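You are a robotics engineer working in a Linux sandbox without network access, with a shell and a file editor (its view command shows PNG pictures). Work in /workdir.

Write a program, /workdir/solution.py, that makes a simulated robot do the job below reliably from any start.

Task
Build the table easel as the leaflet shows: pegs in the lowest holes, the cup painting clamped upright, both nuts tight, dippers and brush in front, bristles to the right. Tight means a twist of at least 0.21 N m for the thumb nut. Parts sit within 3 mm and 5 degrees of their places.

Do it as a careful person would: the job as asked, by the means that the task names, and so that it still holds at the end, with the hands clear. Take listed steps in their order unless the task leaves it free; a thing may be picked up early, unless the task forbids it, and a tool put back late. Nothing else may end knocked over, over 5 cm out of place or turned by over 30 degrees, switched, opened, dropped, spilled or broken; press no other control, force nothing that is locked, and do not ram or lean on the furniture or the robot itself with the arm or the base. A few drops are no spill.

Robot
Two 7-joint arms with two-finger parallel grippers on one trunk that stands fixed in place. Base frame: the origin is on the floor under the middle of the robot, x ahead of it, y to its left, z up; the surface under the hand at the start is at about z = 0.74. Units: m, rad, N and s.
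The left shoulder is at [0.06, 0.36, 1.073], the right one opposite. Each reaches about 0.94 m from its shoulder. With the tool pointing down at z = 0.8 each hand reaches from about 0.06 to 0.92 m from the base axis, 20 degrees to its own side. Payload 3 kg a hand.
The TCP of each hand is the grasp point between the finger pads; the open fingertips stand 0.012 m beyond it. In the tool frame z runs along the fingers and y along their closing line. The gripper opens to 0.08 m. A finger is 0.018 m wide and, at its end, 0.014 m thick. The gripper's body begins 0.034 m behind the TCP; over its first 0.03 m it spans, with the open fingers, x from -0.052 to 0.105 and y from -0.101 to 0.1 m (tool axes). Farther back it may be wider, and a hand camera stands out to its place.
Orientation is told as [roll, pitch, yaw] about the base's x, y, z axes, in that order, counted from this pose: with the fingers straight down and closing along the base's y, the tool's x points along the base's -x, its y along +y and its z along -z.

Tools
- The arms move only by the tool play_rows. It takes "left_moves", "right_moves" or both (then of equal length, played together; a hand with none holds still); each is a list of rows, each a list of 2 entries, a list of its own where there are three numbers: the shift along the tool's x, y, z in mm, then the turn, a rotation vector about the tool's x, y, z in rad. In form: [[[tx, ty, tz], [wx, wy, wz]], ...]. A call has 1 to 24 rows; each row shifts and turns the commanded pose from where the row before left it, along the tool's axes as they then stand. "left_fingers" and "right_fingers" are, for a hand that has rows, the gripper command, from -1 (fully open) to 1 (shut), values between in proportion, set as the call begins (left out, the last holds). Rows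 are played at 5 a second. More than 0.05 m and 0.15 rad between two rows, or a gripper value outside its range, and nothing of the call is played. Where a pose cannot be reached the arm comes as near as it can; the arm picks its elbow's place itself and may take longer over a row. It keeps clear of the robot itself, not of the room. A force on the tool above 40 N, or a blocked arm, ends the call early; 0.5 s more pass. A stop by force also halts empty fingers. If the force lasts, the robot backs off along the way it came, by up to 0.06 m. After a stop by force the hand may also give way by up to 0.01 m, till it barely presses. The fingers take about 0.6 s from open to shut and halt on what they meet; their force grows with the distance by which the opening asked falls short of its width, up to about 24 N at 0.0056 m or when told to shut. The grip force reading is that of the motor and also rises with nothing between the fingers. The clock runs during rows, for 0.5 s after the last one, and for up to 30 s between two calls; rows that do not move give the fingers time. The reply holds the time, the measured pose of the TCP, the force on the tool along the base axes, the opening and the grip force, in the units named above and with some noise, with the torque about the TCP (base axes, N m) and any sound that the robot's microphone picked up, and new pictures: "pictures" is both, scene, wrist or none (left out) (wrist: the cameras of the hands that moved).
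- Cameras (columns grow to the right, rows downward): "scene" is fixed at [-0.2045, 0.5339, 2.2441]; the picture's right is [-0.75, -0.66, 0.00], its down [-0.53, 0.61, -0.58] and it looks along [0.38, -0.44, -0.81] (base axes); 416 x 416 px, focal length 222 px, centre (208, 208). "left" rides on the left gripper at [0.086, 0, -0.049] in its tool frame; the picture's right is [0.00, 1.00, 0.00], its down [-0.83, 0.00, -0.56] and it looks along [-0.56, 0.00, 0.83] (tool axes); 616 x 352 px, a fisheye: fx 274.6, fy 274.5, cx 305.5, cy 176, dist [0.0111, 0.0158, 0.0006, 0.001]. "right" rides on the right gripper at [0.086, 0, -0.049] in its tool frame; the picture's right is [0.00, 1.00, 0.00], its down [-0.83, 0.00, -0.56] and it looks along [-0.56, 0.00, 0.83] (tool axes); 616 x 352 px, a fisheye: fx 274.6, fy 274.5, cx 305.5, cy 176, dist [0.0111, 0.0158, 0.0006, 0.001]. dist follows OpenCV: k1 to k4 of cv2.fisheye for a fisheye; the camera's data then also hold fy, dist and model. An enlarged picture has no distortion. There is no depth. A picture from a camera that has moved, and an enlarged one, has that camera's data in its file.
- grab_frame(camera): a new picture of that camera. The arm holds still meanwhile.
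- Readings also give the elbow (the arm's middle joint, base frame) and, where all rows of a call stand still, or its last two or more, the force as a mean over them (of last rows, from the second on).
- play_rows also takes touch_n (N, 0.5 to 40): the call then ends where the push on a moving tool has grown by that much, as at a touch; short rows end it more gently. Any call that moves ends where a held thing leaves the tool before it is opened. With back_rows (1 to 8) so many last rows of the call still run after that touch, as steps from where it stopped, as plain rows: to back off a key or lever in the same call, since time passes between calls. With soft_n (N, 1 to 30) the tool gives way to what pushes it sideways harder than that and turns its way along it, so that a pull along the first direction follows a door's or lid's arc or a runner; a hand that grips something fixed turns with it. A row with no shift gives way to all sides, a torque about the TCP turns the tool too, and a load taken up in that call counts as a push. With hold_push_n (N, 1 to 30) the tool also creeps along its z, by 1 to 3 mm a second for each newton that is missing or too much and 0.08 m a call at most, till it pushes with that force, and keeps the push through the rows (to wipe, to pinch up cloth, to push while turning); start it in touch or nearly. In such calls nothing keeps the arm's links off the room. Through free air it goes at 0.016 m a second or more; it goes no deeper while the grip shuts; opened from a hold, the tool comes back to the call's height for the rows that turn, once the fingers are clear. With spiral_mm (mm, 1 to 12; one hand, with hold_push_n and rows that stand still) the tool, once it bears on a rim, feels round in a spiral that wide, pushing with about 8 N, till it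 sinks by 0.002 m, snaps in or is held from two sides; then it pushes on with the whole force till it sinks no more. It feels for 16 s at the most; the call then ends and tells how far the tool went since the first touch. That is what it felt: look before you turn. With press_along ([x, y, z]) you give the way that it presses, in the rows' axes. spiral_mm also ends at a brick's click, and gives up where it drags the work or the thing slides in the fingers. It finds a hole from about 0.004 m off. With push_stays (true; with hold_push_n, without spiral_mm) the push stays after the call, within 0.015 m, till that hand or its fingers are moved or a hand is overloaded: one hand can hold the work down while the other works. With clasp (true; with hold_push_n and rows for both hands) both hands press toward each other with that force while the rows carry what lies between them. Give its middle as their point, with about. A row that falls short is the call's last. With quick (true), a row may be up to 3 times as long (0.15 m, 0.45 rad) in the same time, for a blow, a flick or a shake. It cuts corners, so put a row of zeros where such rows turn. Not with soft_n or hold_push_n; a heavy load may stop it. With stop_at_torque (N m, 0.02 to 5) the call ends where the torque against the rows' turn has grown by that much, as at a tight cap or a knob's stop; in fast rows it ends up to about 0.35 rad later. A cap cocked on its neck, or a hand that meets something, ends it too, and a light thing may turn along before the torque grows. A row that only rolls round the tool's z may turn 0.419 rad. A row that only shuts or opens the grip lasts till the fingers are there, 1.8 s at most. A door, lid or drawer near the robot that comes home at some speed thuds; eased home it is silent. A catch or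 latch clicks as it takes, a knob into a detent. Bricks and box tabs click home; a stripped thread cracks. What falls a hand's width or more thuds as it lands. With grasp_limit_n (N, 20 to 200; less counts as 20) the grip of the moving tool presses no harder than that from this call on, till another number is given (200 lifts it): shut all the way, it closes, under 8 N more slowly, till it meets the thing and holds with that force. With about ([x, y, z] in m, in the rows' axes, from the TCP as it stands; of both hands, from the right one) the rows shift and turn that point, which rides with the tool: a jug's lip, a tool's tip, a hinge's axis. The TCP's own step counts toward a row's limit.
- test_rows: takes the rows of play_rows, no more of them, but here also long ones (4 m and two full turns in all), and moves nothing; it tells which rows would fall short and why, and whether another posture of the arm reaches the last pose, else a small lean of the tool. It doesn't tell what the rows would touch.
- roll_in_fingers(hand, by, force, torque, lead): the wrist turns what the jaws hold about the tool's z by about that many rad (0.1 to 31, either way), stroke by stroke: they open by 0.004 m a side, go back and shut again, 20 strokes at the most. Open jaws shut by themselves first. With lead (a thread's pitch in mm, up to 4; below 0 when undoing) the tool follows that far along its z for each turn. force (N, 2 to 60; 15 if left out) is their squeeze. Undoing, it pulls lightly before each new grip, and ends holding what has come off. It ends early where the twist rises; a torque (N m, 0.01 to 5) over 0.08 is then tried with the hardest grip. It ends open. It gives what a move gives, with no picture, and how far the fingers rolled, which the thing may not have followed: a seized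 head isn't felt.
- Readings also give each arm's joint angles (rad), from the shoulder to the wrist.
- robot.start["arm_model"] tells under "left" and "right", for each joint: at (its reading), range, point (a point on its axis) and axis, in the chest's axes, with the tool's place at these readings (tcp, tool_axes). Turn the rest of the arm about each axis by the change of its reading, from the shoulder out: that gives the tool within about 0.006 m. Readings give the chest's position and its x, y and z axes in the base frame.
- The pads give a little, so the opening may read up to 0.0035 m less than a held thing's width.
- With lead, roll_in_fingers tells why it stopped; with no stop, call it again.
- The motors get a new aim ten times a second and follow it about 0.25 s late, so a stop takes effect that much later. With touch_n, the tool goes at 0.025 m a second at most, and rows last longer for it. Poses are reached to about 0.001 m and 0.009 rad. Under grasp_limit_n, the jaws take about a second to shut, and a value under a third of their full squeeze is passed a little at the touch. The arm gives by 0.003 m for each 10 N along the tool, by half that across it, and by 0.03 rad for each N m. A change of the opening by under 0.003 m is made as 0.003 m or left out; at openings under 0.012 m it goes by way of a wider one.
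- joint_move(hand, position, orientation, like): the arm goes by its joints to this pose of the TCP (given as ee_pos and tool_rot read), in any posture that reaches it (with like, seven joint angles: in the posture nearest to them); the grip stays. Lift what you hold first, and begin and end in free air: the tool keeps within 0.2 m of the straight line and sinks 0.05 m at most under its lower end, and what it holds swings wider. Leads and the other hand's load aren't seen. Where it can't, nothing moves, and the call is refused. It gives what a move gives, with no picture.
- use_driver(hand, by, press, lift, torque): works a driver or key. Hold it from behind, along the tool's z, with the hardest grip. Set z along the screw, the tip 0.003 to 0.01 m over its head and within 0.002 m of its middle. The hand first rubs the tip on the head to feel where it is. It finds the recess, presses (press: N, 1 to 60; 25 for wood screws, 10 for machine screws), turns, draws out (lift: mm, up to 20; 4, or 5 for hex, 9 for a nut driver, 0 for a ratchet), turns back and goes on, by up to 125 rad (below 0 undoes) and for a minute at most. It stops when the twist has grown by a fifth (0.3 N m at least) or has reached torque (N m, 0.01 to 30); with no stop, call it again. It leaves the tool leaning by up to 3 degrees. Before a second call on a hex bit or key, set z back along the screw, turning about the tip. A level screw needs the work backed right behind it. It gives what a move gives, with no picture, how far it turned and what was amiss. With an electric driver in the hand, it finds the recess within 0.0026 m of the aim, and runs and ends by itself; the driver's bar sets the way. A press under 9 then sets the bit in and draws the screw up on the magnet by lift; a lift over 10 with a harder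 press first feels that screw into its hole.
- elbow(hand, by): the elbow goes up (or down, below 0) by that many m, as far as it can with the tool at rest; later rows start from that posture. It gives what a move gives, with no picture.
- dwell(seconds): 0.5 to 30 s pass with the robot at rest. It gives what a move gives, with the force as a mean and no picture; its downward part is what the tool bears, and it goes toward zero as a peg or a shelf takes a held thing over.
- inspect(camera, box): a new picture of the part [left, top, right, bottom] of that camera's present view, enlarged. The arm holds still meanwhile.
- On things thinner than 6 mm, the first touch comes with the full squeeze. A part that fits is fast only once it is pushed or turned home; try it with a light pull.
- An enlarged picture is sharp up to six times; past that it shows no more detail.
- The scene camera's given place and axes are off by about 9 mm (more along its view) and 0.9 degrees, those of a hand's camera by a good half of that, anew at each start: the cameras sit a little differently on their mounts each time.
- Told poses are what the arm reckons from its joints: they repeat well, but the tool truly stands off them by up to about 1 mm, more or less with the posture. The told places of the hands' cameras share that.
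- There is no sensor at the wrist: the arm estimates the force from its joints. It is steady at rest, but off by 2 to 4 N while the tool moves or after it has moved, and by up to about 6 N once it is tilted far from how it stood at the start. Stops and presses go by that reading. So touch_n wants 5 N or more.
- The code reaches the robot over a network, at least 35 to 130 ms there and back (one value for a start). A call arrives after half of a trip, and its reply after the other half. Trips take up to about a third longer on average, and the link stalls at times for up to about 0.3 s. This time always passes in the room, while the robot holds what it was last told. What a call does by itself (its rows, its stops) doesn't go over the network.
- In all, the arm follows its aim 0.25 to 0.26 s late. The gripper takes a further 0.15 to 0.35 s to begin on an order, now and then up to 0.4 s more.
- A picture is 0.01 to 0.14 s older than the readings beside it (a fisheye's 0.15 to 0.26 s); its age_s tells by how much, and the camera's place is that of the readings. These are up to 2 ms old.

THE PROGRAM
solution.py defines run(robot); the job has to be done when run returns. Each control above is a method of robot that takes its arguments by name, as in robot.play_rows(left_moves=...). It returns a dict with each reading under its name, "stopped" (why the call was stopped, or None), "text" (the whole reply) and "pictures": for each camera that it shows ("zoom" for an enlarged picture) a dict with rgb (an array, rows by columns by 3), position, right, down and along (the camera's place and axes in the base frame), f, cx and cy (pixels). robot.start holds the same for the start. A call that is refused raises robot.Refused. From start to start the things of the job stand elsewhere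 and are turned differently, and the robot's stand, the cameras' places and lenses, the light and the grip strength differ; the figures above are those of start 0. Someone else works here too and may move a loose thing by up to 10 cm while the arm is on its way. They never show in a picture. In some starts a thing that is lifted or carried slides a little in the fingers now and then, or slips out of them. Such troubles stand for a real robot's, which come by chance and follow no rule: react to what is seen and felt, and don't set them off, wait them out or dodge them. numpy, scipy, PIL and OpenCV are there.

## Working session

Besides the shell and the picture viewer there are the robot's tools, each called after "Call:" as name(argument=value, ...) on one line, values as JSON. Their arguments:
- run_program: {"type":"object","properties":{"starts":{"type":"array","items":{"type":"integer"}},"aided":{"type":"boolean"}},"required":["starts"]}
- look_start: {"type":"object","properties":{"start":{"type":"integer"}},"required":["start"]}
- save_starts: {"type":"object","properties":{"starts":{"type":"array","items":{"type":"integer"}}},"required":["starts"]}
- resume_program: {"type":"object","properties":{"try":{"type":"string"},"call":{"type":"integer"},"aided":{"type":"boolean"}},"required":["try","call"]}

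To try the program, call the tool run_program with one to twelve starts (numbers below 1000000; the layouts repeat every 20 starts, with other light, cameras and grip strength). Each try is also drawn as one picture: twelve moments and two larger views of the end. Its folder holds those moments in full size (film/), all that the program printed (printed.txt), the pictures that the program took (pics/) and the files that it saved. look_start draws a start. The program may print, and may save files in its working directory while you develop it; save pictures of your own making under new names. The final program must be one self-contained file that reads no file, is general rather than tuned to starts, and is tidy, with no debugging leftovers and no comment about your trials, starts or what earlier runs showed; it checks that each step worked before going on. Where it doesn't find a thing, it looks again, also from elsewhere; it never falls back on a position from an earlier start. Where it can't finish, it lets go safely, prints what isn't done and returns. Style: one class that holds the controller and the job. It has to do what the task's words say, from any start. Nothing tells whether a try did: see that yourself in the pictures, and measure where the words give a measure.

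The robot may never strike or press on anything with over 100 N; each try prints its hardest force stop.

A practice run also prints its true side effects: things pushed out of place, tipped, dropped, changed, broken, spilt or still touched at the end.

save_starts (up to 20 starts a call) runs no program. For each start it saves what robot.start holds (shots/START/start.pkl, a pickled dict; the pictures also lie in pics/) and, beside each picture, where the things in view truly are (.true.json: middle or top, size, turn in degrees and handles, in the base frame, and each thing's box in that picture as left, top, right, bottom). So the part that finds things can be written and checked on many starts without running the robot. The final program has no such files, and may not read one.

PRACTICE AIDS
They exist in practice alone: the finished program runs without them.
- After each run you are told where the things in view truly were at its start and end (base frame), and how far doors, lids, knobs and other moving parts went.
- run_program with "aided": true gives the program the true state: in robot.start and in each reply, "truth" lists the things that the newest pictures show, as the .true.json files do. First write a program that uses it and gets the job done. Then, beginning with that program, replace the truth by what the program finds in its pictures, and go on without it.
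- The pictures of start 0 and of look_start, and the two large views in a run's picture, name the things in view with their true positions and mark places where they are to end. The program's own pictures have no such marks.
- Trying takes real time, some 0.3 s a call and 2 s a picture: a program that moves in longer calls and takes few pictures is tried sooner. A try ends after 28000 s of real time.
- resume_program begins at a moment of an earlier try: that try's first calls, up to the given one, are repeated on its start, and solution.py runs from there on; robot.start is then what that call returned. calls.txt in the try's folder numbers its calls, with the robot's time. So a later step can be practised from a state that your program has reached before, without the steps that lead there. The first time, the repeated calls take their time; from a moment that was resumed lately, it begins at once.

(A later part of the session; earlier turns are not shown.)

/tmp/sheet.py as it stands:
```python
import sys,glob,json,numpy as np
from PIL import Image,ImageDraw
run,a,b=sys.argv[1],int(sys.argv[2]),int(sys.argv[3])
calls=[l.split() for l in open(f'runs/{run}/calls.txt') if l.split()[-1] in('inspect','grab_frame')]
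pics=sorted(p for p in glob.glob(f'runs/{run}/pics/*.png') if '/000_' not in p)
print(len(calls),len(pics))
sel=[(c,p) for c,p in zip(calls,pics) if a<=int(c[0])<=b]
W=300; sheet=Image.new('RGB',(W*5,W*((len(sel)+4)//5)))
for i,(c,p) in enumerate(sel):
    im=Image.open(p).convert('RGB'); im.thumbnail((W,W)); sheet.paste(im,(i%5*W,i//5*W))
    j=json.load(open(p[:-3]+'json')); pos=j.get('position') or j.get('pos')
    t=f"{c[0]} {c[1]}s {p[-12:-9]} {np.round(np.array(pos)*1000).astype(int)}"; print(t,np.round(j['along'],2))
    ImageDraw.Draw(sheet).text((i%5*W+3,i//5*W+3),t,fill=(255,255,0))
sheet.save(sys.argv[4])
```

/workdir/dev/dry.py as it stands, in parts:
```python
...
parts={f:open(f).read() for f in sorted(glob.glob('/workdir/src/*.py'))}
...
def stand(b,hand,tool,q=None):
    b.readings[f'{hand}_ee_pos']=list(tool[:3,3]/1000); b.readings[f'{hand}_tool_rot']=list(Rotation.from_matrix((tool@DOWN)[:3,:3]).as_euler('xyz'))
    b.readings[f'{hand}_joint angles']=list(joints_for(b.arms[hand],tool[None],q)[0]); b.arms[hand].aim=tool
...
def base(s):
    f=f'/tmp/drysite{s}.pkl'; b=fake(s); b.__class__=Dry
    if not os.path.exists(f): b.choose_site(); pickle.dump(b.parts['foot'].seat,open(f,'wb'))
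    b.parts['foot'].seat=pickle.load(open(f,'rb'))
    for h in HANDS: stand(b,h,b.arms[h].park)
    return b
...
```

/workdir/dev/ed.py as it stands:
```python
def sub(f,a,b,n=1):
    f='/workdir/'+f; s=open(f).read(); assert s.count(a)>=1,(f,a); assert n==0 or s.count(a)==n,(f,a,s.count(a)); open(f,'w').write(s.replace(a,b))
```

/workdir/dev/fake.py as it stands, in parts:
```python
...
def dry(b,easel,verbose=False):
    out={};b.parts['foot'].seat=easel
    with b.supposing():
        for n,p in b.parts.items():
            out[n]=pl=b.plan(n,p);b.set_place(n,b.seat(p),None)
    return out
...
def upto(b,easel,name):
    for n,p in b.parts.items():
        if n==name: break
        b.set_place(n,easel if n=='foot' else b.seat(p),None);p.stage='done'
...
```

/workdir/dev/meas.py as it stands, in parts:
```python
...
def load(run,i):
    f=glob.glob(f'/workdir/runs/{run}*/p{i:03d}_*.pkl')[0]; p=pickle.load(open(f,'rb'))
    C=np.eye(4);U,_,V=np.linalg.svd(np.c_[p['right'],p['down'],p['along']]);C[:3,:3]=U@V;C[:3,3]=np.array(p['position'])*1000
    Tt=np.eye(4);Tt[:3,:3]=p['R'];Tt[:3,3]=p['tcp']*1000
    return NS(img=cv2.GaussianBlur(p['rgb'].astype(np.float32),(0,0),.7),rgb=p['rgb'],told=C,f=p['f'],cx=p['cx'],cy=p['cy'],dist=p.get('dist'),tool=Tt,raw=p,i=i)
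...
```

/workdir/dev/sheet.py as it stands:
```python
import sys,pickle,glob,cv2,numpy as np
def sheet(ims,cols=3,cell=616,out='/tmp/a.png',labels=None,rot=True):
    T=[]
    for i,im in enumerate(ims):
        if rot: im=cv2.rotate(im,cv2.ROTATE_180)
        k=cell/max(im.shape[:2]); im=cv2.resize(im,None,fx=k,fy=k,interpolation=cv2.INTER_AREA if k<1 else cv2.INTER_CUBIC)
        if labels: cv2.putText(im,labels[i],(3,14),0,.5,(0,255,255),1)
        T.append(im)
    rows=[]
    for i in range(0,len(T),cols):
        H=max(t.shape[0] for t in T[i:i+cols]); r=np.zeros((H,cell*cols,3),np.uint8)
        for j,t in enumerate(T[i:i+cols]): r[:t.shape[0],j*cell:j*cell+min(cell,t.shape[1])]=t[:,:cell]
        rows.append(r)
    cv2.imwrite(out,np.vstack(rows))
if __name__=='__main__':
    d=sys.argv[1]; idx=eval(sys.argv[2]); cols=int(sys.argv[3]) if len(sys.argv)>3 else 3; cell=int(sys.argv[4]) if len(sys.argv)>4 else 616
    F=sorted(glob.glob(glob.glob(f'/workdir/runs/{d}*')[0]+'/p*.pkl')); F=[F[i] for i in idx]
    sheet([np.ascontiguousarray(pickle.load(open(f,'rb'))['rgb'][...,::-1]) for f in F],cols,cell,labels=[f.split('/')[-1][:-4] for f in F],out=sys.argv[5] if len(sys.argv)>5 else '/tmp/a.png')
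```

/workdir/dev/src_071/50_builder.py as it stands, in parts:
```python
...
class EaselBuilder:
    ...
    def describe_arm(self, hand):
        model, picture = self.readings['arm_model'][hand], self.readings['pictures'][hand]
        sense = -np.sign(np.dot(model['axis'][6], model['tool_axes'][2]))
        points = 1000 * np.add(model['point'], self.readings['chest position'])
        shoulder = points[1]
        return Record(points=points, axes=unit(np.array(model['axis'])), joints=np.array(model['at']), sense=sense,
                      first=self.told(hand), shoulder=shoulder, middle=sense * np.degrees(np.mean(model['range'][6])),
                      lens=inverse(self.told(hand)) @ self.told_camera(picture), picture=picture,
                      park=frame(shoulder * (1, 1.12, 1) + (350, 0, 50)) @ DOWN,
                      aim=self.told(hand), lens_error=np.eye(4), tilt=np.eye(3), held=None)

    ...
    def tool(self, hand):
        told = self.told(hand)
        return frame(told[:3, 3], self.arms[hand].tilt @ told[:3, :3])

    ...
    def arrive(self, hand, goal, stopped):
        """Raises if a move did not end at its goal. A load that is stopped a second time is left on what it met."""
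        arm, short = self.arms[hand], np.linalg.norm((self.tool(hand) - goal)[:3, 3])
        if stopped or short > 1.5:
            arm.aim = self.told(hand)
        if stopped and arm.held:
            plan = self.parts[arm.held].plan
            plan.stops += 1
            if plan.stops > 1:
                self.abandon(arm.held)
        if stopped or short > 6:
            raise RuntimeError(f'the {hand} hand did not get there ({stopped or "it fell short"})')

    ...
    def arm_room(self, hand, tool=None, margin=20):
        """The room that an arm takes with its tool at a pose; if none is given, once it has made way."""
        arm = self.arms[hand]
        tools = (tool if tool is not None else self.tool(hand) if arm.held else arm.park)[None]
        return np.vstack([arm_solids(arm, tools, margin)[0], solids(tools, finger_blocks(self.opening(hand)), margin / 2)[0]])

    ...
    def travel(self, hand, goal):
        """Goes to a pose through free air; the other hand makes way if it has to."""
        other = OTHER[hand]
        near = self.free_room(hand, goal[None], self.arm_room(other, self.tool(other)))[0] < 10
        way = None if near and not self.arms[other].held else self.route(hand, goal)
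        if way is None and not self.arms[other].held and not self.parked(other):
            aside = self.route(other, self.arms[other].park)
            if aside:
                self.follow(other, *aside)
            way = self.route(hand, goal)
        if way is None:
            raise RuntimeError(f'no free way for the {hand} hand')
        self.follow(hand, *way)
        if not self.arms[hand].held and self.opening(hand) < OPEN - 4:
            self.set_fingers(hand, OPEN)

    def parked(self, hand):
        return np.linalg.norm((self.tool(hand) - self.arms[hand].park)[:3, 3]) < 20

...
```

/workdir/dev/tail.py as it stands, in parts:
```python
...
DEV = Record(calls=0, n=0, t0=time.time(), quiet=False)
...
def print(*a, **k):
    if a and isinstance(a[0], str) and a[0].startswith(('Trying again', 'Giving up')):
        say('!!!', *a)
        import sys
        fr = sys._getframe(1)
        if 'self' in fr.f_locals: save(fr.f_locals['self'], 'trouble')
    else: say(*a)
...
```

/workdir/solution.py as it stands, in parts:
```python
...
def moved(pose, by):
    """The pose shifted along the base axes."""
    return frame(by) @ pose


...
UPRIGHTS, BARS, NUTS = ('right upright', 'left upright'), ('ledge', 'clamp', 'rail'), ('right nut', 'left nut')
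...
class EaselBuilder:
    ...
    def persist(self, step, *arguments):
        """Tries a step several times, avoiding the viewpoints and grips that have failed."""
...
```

Call:
run_program(starts=[288,311,316,323])

```text
start 288: the program ran to its end; ended at 1223 s after 551 calls; force stops 0; side effects: none; picture: runs/071_start288/film.png
truly, at the start (base frame, m): easel foot middle [0.662, 0.032, 0.771], turned 131.0 degrees; easel upright middle [0.877, 0.406, 0.877], turned -90.0 degrees; ledge peg middle [0.804, -0.154, 0.768], turned -90.0 degrees; thick washer middle [0.804, -0.284, 0.763], turned -90.0 degrees; small steel dipper middle [0.719, -0.285, 0.767], turned -90.0 degrees; easel upright middle [0.877, 0.306, 0.877], turned -90.0 degrees; ledge peg middle [0.804, -0.214, 0.768], turned -90.0 degrees; thick washer middle [0.804, -0.344, 0.763], turned -90.0 degrees; small steel dipper middle [0.717, -0.361, 0.767], turned -22.0 degrees; dark easel ledge middle [0.651, 0.34, 0.763], turned -90.0 degrees; small cup painting middle [0.889, -0.254, 0.817], turned -90.0 degrees; easel clamp bar middle [0.739, 0.34, 0.761], turned -90.0 degrees; easel head rail middle [0.81, 0.341, 0.758], turned -90.0 degrees; black study brush middle [0.639, -0.245, 0.768], turned -90.0 degrees; thumb nut middle [0.718, -0.155, 0.76], turned -90.0 degrees; thumb nut middle [0.706, -0.222, 0.76], turned 29.0 degrees
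truly, at the end (base frame, m): easel foot middle [0.676, 0.039, 0.771], turned -58.0 degrees; easel upright middle [0.652, 0.142, 0.877], turned 122.0 degrees; ledge peg middle [0.753, -0.031, 0.801], turned -57.0 degrees; thick washer middle [0.758, -0.027, 0.984], turned -102.0 degrees; small steel dipper middle [0.63, 0.057, 0.773], turned -88.0 degrees; easel upright middle [0.759, -0.027, 0.877], turned -58.0 degrees; ledge peg middle [0.646, 0.138, 0.801], turned -58.0 degrees; thick washer middle [0.653, 0.142, 0.984], turned -43.0 degrees; small steel dipper middle [0.673, -0.011, 0.773], turned 40.0 degrees; dark easel ledge middle [0.696, 0.052, 0.818], turned -58.0 degrees; small cup painting middle [0.692, 0.048, 0.876], turned -58.0 degrees; easel clamp bar middle [0.698, 0.053, 0.944], turned -58.0 degrees; easel head rail middle [0.705, 0.058, 0.977], turned -58.0 degrees; black study brush middle [0.621, 0.001, 0.79], turned -58.0 degrees; thumb nut middle [0.652, 0.142, 0.994], turned -68.0 degrees; thumb nut middle [0.759, -0.027, 0.994], turned 53.0 degrees
The easel is built.

start 311: the program ran to its end; ended at 820 s after 468 calls; force stops 0; side effects: none; picture: runs/071_start311/film.png
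truly, at the start (base frame, m): easel foot middle [0.793, -0.036, 0.771], turned -1.0 degrees; easel upright middle [0.88, 0.397, 0.877], turned -90.0 degrees; ledge peg middle [0.808, -0.164, 0.768], turned -90.0 degrees; thick washer middle [0.808, -0.294, 0.763], turned -90.0 degrees; small steel dipper middle [0.723, -0.294, 0.767], turned -90.0 degrees; easel upright middle [0.88, 0.297, 0.877], turned -90.0 degrees; ledge peg middle [0.808, -0.224, 0.768], turned -90.0 degrees; thick washer middle [0.808, -0.354, 0.763], turned -90.0 degrees; small steel dipper middle [0.723, -0.354, 0.767], turned -90.0 degrees; dark easel ledge middle [0.647, 0.254, 0.763], turned 9.0 degrees; small cup painting middle [0.893, -0.263, 0.817], turned -90.0 degrees; easel clamp bar middle [0.74, 0.454, 0.761], turned -89.0 degrees; easel head rail middle [0.813, 0.331, 0.758], turned -90.0 degrees; black study brush middle [0.643, -0.254, 0.768], turned -90.0 degrees; thumb nut middle [0.706, -0.156, 0.76], turned 26.0 degrees; thumb nut middle [0.718, -0.241, 0.76], turned -99.0 degrees
truly, at the end (base frame, m): easel foot middle [0.68, 0.046, 0.771], turned -59.0 degrees; easel upright middle [0.658, 0.149, 0.878], turned 121.0 degrees; ledge peg middle [0.754, -0.026, 0.801], turned -59.0 degrees; thick washer middle [0.758, -0.023, 0.985], turned -75.0 degrees; small steel dipper middle [0.723, -0.294, 0.767], turned -90.0 degrees; easel upright middle [0.76, -0.023, 0.878], turned -59.0 degrees; ledge peg middle [0.652, 0.146, 0.801], turned -60.0 degrees; thick washer middle [0.657, 0.15, 0.985], turned -57.0 degrees; small steel dipper middle [0.723, -0.354, 0.767], turned -90.0 degrees; dark easel ledge middle [0.7, 0.058, 0.818], turned -59.0 degrees; small cup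 painting middle [0.694, 0.054, 0.876], turned -59.0 degrees; easel clamp bar middle [0.701, 0.058, 0.943], turned -59.0 degrees; easel head rail middle [0.708, 0.063, 0.977], turned -60.0 degrees; black study brush middle [0.643, -0.254, 0.768], turned -90.0 degrees; thumb nut middle [0.759, -0.023, 1.0], turned 43.0 degrees; thumb nut middle [0.657, 0.149, 1.0], turned -7.0 degrees
Trying again: the ledge is not where it should be.
Trying again: the left hand did not get there (it fell short).
Trying again: the left hand did not get there (it fell short).
Trying again: the left hand did not get there (it fell short).
Trying again: the left hand did not get there (it fell short).
Trying again: the left hand did not get there (it fell short).
Trying again: the left hand did not get there (it fell short).
Trying again: the left hand did not get there (it fell short).
Giving up: the left hand did not get there (it fell short). Not done: the right nut, the left nut, the tightening of the right nut, the tightening of the left nut, the right dipper, the left dipper, the brush, the check of the painting.

start 316: the program ran to its end; ended at 1254 s after 561 calls; force stops 0; side effects: none; picture: runs/071_start316/film.png
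truly, at the start (base frame, m): easel foot middle [0.696, -0.136, 0.771], turned -24.0 degrees; easel upright middle [0.894, 0.259, 0.877], turned -95.0 degrees; ledge peg middle [0.773, -0.293, 0.768], turned -95.0 degrees; thick washer middle [0.761, -0.422, 0.763], turned -95.0 degrees; small steel dipper middle [0.677, -0.415, 0.767], turned -95.0 degrees; easel upright middle [0.886, 0.159, 0.877], turned -95.0 degrees; ledge peg middle [0.768, -0.352, 0.768], turned -95.0 degrees; thick washer middle [0.756, -0.482, 0.763], turned -95.0 degrees; small steel dipper middle [0.672, -0.475, 0.767], turned -95.0 degrees; dark easel ledge middle [0.615, 0.301, 0.761], turned 87.0 degrees; small cup painting middle [0.849, -0.399, 0.817], turned -95.0 degrees; easel clamp bar middle [0.75, 0.273, 0.761], turned 81.0 degrees; easel head rail middle [0.822, 0.2, 0.758], turned -95.0 degrees; black study brush middle [0.6, -0.368, 0.768], turned -95.0 degrees; thumb nut middle [0.688, -0.285, 0.76], turned -95.0 degrees; thumb nut middle [0.683, -0.345, 0.76], turned -95.0 degrees
truly, at the end (base frame, m): easel foot middle [0.669, -0.012, 0.771], turned -96.0 degrees; easel upright middle [0.713, 0.084, 0.878], turned -96.0 degrees; ledge peg middle [0.686, -0.114, 0.801], turned -96.0 degrees; thick washer middle [0.692, -0.114, 0.984], turned -66.0 degrees; small steel dipper middle [0.644, 0.031, 0.773], turned -56.0 degrees; easel upright middle [0.693, -0.115, 0.878], turned -96.0 degrees; ledge peg middle [0.701, 0.085, 0.8], turned -94.0 degrees; thick washer middle [0.712, 0.084, 0.984], turned -70.0 degrees; small steel dipper middle [0.634, -0.049, 0.773], turned -129.0 degrees; dark easel ledge middle [0.692, -0.014, 0.818], turned -96.0 degrees; small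 cup painting middle [0.686, -0.013, 0.876], turned -96.0 degrees; easel clamp bar middle [0.694, -0.014, 0.943], turned -96.0 degrees; easel head rail middle [0.702, -0.015, 0.977], turned -96.0 degrees; black study brush middle [0.602, -0.011, 0.79], turned -96.0 degrees; thumb nut middle [0.692, -0.115, 0.994], turned -81.0 degrees; thumb nut middle [0.711, 0.084, 0.994], turned -59.0 degrees
Trying again: the rail seems to sit 3 mm off.
Trying again: the left dipper stopped 8 mm short.
The easel is built.

start 323: the program ran to its end; ended at 1222 s after 538 calls; force stops 0; side effects: none; picture: runs/071_start323/film.png
truly, at the start (base frame, m): easel foot middle [0.693, -0.003, 0.771], turned 88.0 degrees; easel upright middle [0.889, 0.367, 0.877], turned -91.0 degrees; ledge peg middle [0.808, -0.192, 0.768], turned -91.0 degrees; thick washer middle [0.806, -0.322, 0.763], turned -91.0 degrees; small steel dipper middle [0.721, -0.321, 0.767], turned -91.0 degrees; easel upright middle [0.887, 0.267, 0.877], turned -91.0 degrees; ledge peg middle [0.807, -0.252, 0.768], turned -91.0 degrees; thick washer middle [0.806, -0.382, 0.763], turned -91.0 degrees; small steel dipper middle [0.721, -0.381, 0.767], turned -91.0 degrees; dark easel ledge middle [0.599, 0.353, 0.76], turned -87.0 degrees; small cup painting middle [0.891, -0.293, 0.817], turned -91.0 degrees; easel clamp bar middle [0.745, 0.331, 0.761], turned 85.0 degrees; easel head rail middle [0.821, 0.303, 0.758], turned -91.0 degrees; black study brush middle [0.642, -0.28, 0.768], turned -91.0 degrees; thumb nut middle [0.706, -0.18, 0.76], turned 99.0 degrees; thumb nut middle [0.708, -0.258, 0.76], turned -137.0 degrees
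truly, at the end (base frame, m): easel foot middle [0.681, 0.021, 0.771], turned -61.0 degrees; easel upright middle [0.662, 0.125, 0.877], turned 119.0 degrees; ledge peg middle [0.754, -0.053, 0.801], turned -60.0 degrees; thick washer middle [0.759, -0.049, 0.984], turned -76.0 degrees; small steel dipper middle [0.635, 0.041, 0.773], turned -91.0 degrees; easel upright middle [0.76, -0.049, 0.877], turned -61.0 degrees; ledge peg middle [0.655, 0.121, 0.8], turned -60.0 degrees; thick washer middle [0.662, 0.125, 0.984], turned -31.0 degrees; small steel dipper middle [0.674, -0.028, 0.773], turned -31.0 degrees; dark easel ledge middle [0.701, 0.033, 0.818], turned -61.0 degrees; small cup painting middle [0.695, 0.03, 0.876], turned -61.0 degrees; easel clamp bar middle [0.703, 0.034, 0.944], turned -61.0 degrees; easel head rail middle [0.711, 0.038, 0.977], turned -61.0 degrees; black study brush middle [0.623, -0.012, 0.79], turned -61.0 degrees; thumb nut middle [0.759, -0.049, 0.994], turned 102.0 degrees; thumb nut middle [0.661, 0.125, 0.994], turned -101.0 degrees
The easel is built.
```

```bash
cd /workdir; cmp solution.py dev/sol_071.py && echo same071; tail -95 runs/071_start311/calls.txt | tr '\n' ';'; echo; python3 /tmp/sheet.py 071_start311 385 470 /tmp/s311.png
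```

```text
same071
374 665.5 s play_rows;375 665.6 s inspect;376 667.3 s play_rows;377 669.9 s play_rows;378 671.2 s play_rows;379 673.2 s play_rows;380 676.0 s joint_move;381 678.2 s play_rows;382 680.8 s joint_move;383 683.0 s play_rows;384 684.9 s play_rows;385 685.0 s inspect;386 688.5 s joint_move;387 688.6 s inspect;388 690.3 s joint_move;389 690.4 s inspect;390 692.0 s joint_move;391 692.1 s inspect;392 693.2 s play_rows;393 694.4 s play_rows;394 697.8 s play_rows;395 698.9 s play_rows;396 700.3 s play_rows;397 701.8 s joint_move;398 703.2 s play_rows;399 703.3 s inspect;400 705.3 s joint_move;401 706.5 s play_rows;402 706.6 s inspect;403 707.8 s play_rows;404 710.2 s play_rows;405 711.3 s play_rows;406 713.7 s play_rows;407 715.4 s play_rows;408 716.6 s joint_move;409 718.0 s play_rows;410 719.8 s play_rows;411 719.8 s inspect;412 722.0 s joint_move;413 722.1 s inspect;414 725.1 s joint_move;415 725.2 s inspect;416 726.3 s play_rows;417 727.6 s play_rows;418 730.2 s play_rows;419 732.9 s play_rows;420 734.0 s play_rows;421 735.4 s play_rows;422 738.4 s joint_move;423 741.0 s play_rows;424 742.3 s play_rows;425 742.4 s inspect;426 743.6 s play_rows;427 746.0 s play_rows;428 747.0 s play_rows;429 749.4 s play_rows;430 751.6 s joint_move;431 754.0 s play_rows;432 756.6 s joint_move;433 758.0 s play_rows;434 759.8 s play_rows;435 759.9 s inspect;436 763.0 s joint_move;437 763.0 s inspect;438 766.2 s play_rows;439 768.2 s joint_move;440 768.2 s inspect;441 769.3 s play_rows;442 770.7 s play_rows;443 773.1 s play_rows;444 776.0 s play_rows;445 776.9 s play_rows;446 778.3 s play_rows;447 779.5 s play_rows;448 782.3 s joint_move;449 786.3 s joint_move;450 788.0 s play_rows;451 790.1 s joint_move;452 791.3 s play_rows;453 793.4 s joint_move;454 794.7 s play_rows;455 796.9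 s joint_move;456 798.5 s play_rows;457 800.7 s joint_move;458 802.0 s play_rows;459 804.2 s joint_move;460 805.8 s play_rows;461 808.2 s joint_move;462 809.5 s play_rows;463 811.7 s joint_move;464 813.3 s play_rows;465 815.8 s joint_move;466 818.4 s joint_move;467 819.2 s joint_move;468 820.4 s play_rows;
86 86
385 685.0s 430 [ 592   81 1052] [ 0.49  0.5  -0.72]
387 688.6s 432 [ 658  460 1087] [ 0.   -0.97 -0.26]
389 690.4s 434 [ 658  433 1288] [-0.   -0.71 -0.71]
391 692.1s 436 [ 747  486 1204] [-0.23 -0.84 -0.5 ]
399 703.3s 444 [ 499   58 1170] [ 0.61  0.36 -0.71]
402 706.6s 447 [ 599 -187  848] [ 0.73  0.2  -0.65]
411 719.8s 457 [ 676  -74 1052] [ 0.65  0.39 -0.65]
413 722.1s 459 [ 680  275 1087] [ 0.25 -0.93 -0.26]
415 725.2s 461 [ 425  170 1107] [ 0.84 -0.48 -0.26]
425 742.4s 471 [ 636 -163  848] [ 0.54 -0.53 -0.65]
435 759.9s 482 [ 589   78 1053] [ 0.53  0.55 -0.65]
437 763.0s 484 [ 503  417 1088] [ 0.48 -0.84 -0.26]
440 768.2s 487 [ 606  343 1352] [ 0.13 -0.48 -0.87]
```

View /workdir/runs/071_start311/film.png

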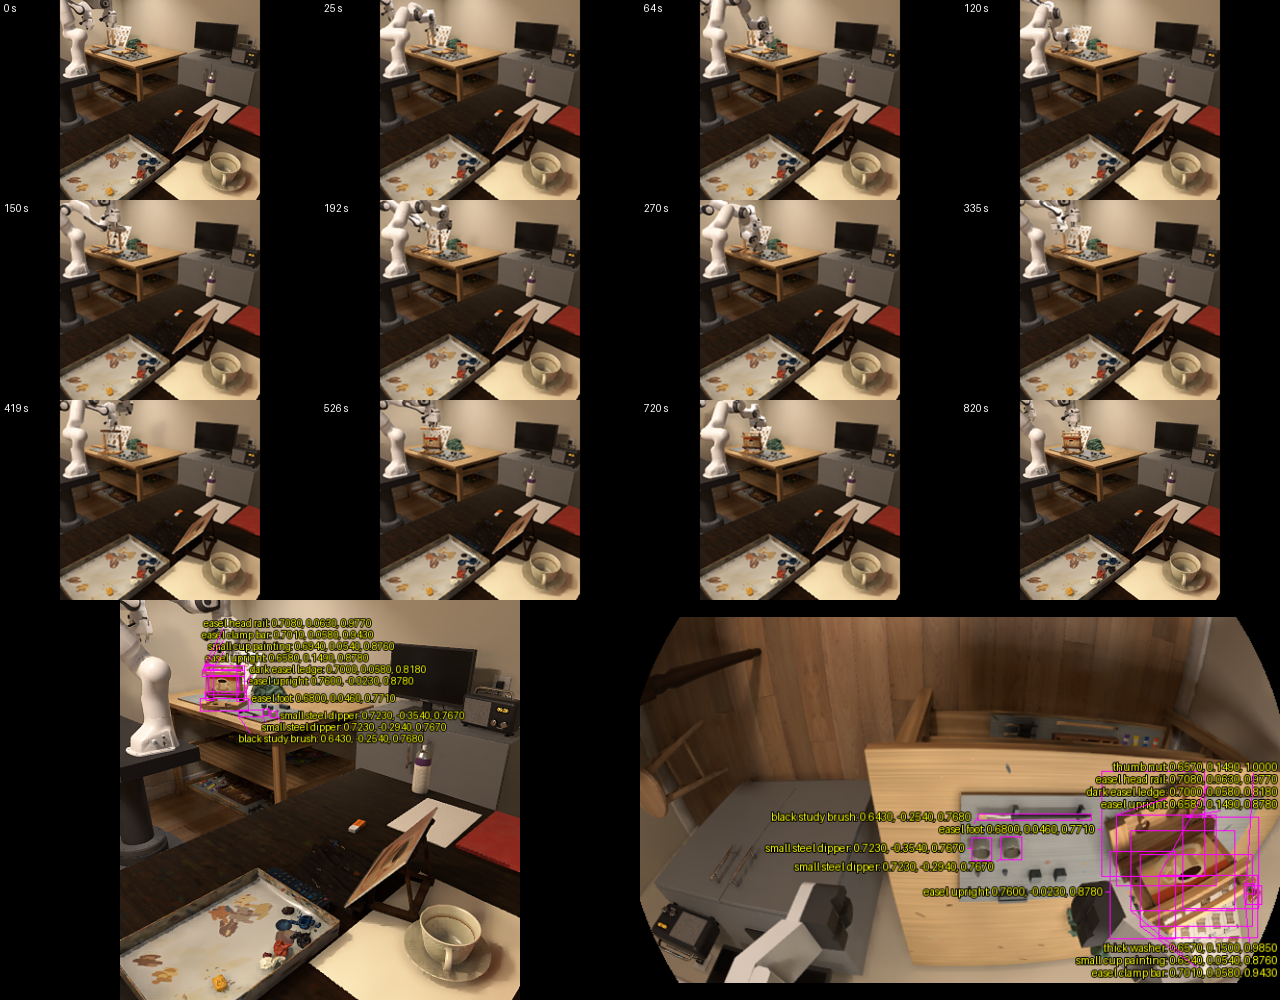

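```bash
cd /workdir; python3 - <<'E'
exec(open('/workdir/dev/ed.py').read())
sub('src/50_builder.py',"tilt=np.eye(3), held=None)","tilt=np.eye(3), held=None, fell_short=False)")
sub('src/50_builder.py',"""        if stopped or short > 1.5:
""","""        arm.fell_short = short > 6 and not stopped
        if stopped or short > 1.5:
""")
sub('src/50_builder.py',"""self.arm_room(other, self.tool(other)))[0] < 10
""","""self.arm_room(other, self.tool(other)))[0] < 10
        near = near or (self.arms[hand].fell_short and not self.parked(other))
""")
sub('src/50_builder.py','the other hand makes way if it has to."""','the other hand makes way if it has to, or if the last move fell short."""')
E
cat > /tmp/t14.py <<'E'
__name__='x'
exec(open('/workdir/dev/dry.py').read())
b=base(11)
for a in b.arms.values(): vars(a).setdefault('fell_short',False)
upto(b,b.parts['foot'].seat,'right nut')
for n in NUTS: b.persist(b.install,n,'set')
stand(b,'right',moved(b.arms['right'].park,(60,0,40))); stand(b,'left',b.arms['left'].park)
goal=moved(b.arms['left'].park,(60,-40,0))
b.travel('left',goal); assert not b.parked('right') and not b.arms['left'].fell_short
try: b.arrive('left',moved(goal,(20,0,0)),None); assert 0
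except RuntimeError as e: print(e)
b.travel('left',moved(goal,(20,0,0))); assert b.parked('right') and not b.arms['left'].fell_short
b.arms['left'].fell_short=True; b.travel('left',goal)
for n in NUTS: b.persist(b.install,n); b.persist(b.tighten,n)
for n in ('right dipper','left dipper','brush'): b.persist(b.install,n)
b.persist(b.withdraw); print('ALL OK')
E
cat > /tmp/t15.py <<'E'
import runpy,pickle,glob
g=runpy.run_path('/workdir/solution.py')
class R: start=pickle.load(open(sorted(glob.glob('/workdir/shots/*/start.pkl'))[0],'rb')); Refused=KeyError
b=g['EaselBuilder'](R()); assert all(a.fell_short is False for a in b.arms.values()); print('INIT OK')
E
dev/build.sh
if timeout 100 python3 /tmp/t14.py && timeout 60 python3 /tmp/t15.py; then cp solution.py dev/sol_072.py; echo KEPT_FIX; else cp dev/sol_071.py solution.py; echo REVERTED; fi
diff dev/sol_071.py solution.py; grep -c "open(\|pickle\|truth\|DEV\b" solution.py
```

```text
the left hand did not get there (it fell short)
ALL OK
INIT OK
KEPT_FIX
747c747
<                       aim=self.told(hand), lens_error=np.eye(4), tilt=np.eye(3), held=None)
---
>                       aim=self.told(hand), lens_error=np.eye(4), tilt=np.eye(3), held=None, fell_short=False)
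809a810
>         arm.fell_short = short > 6 and not stopped
945c946
<         """Goes to a pose through free air; the other hand makes way if it has to."""
---
>         """Goes to a pose through free air; the other hand makes way if it has to, or if the last move fell short."""
947a949
>         near = near or (self.arms[hand].fell_short and not self.parked(other))
0
```

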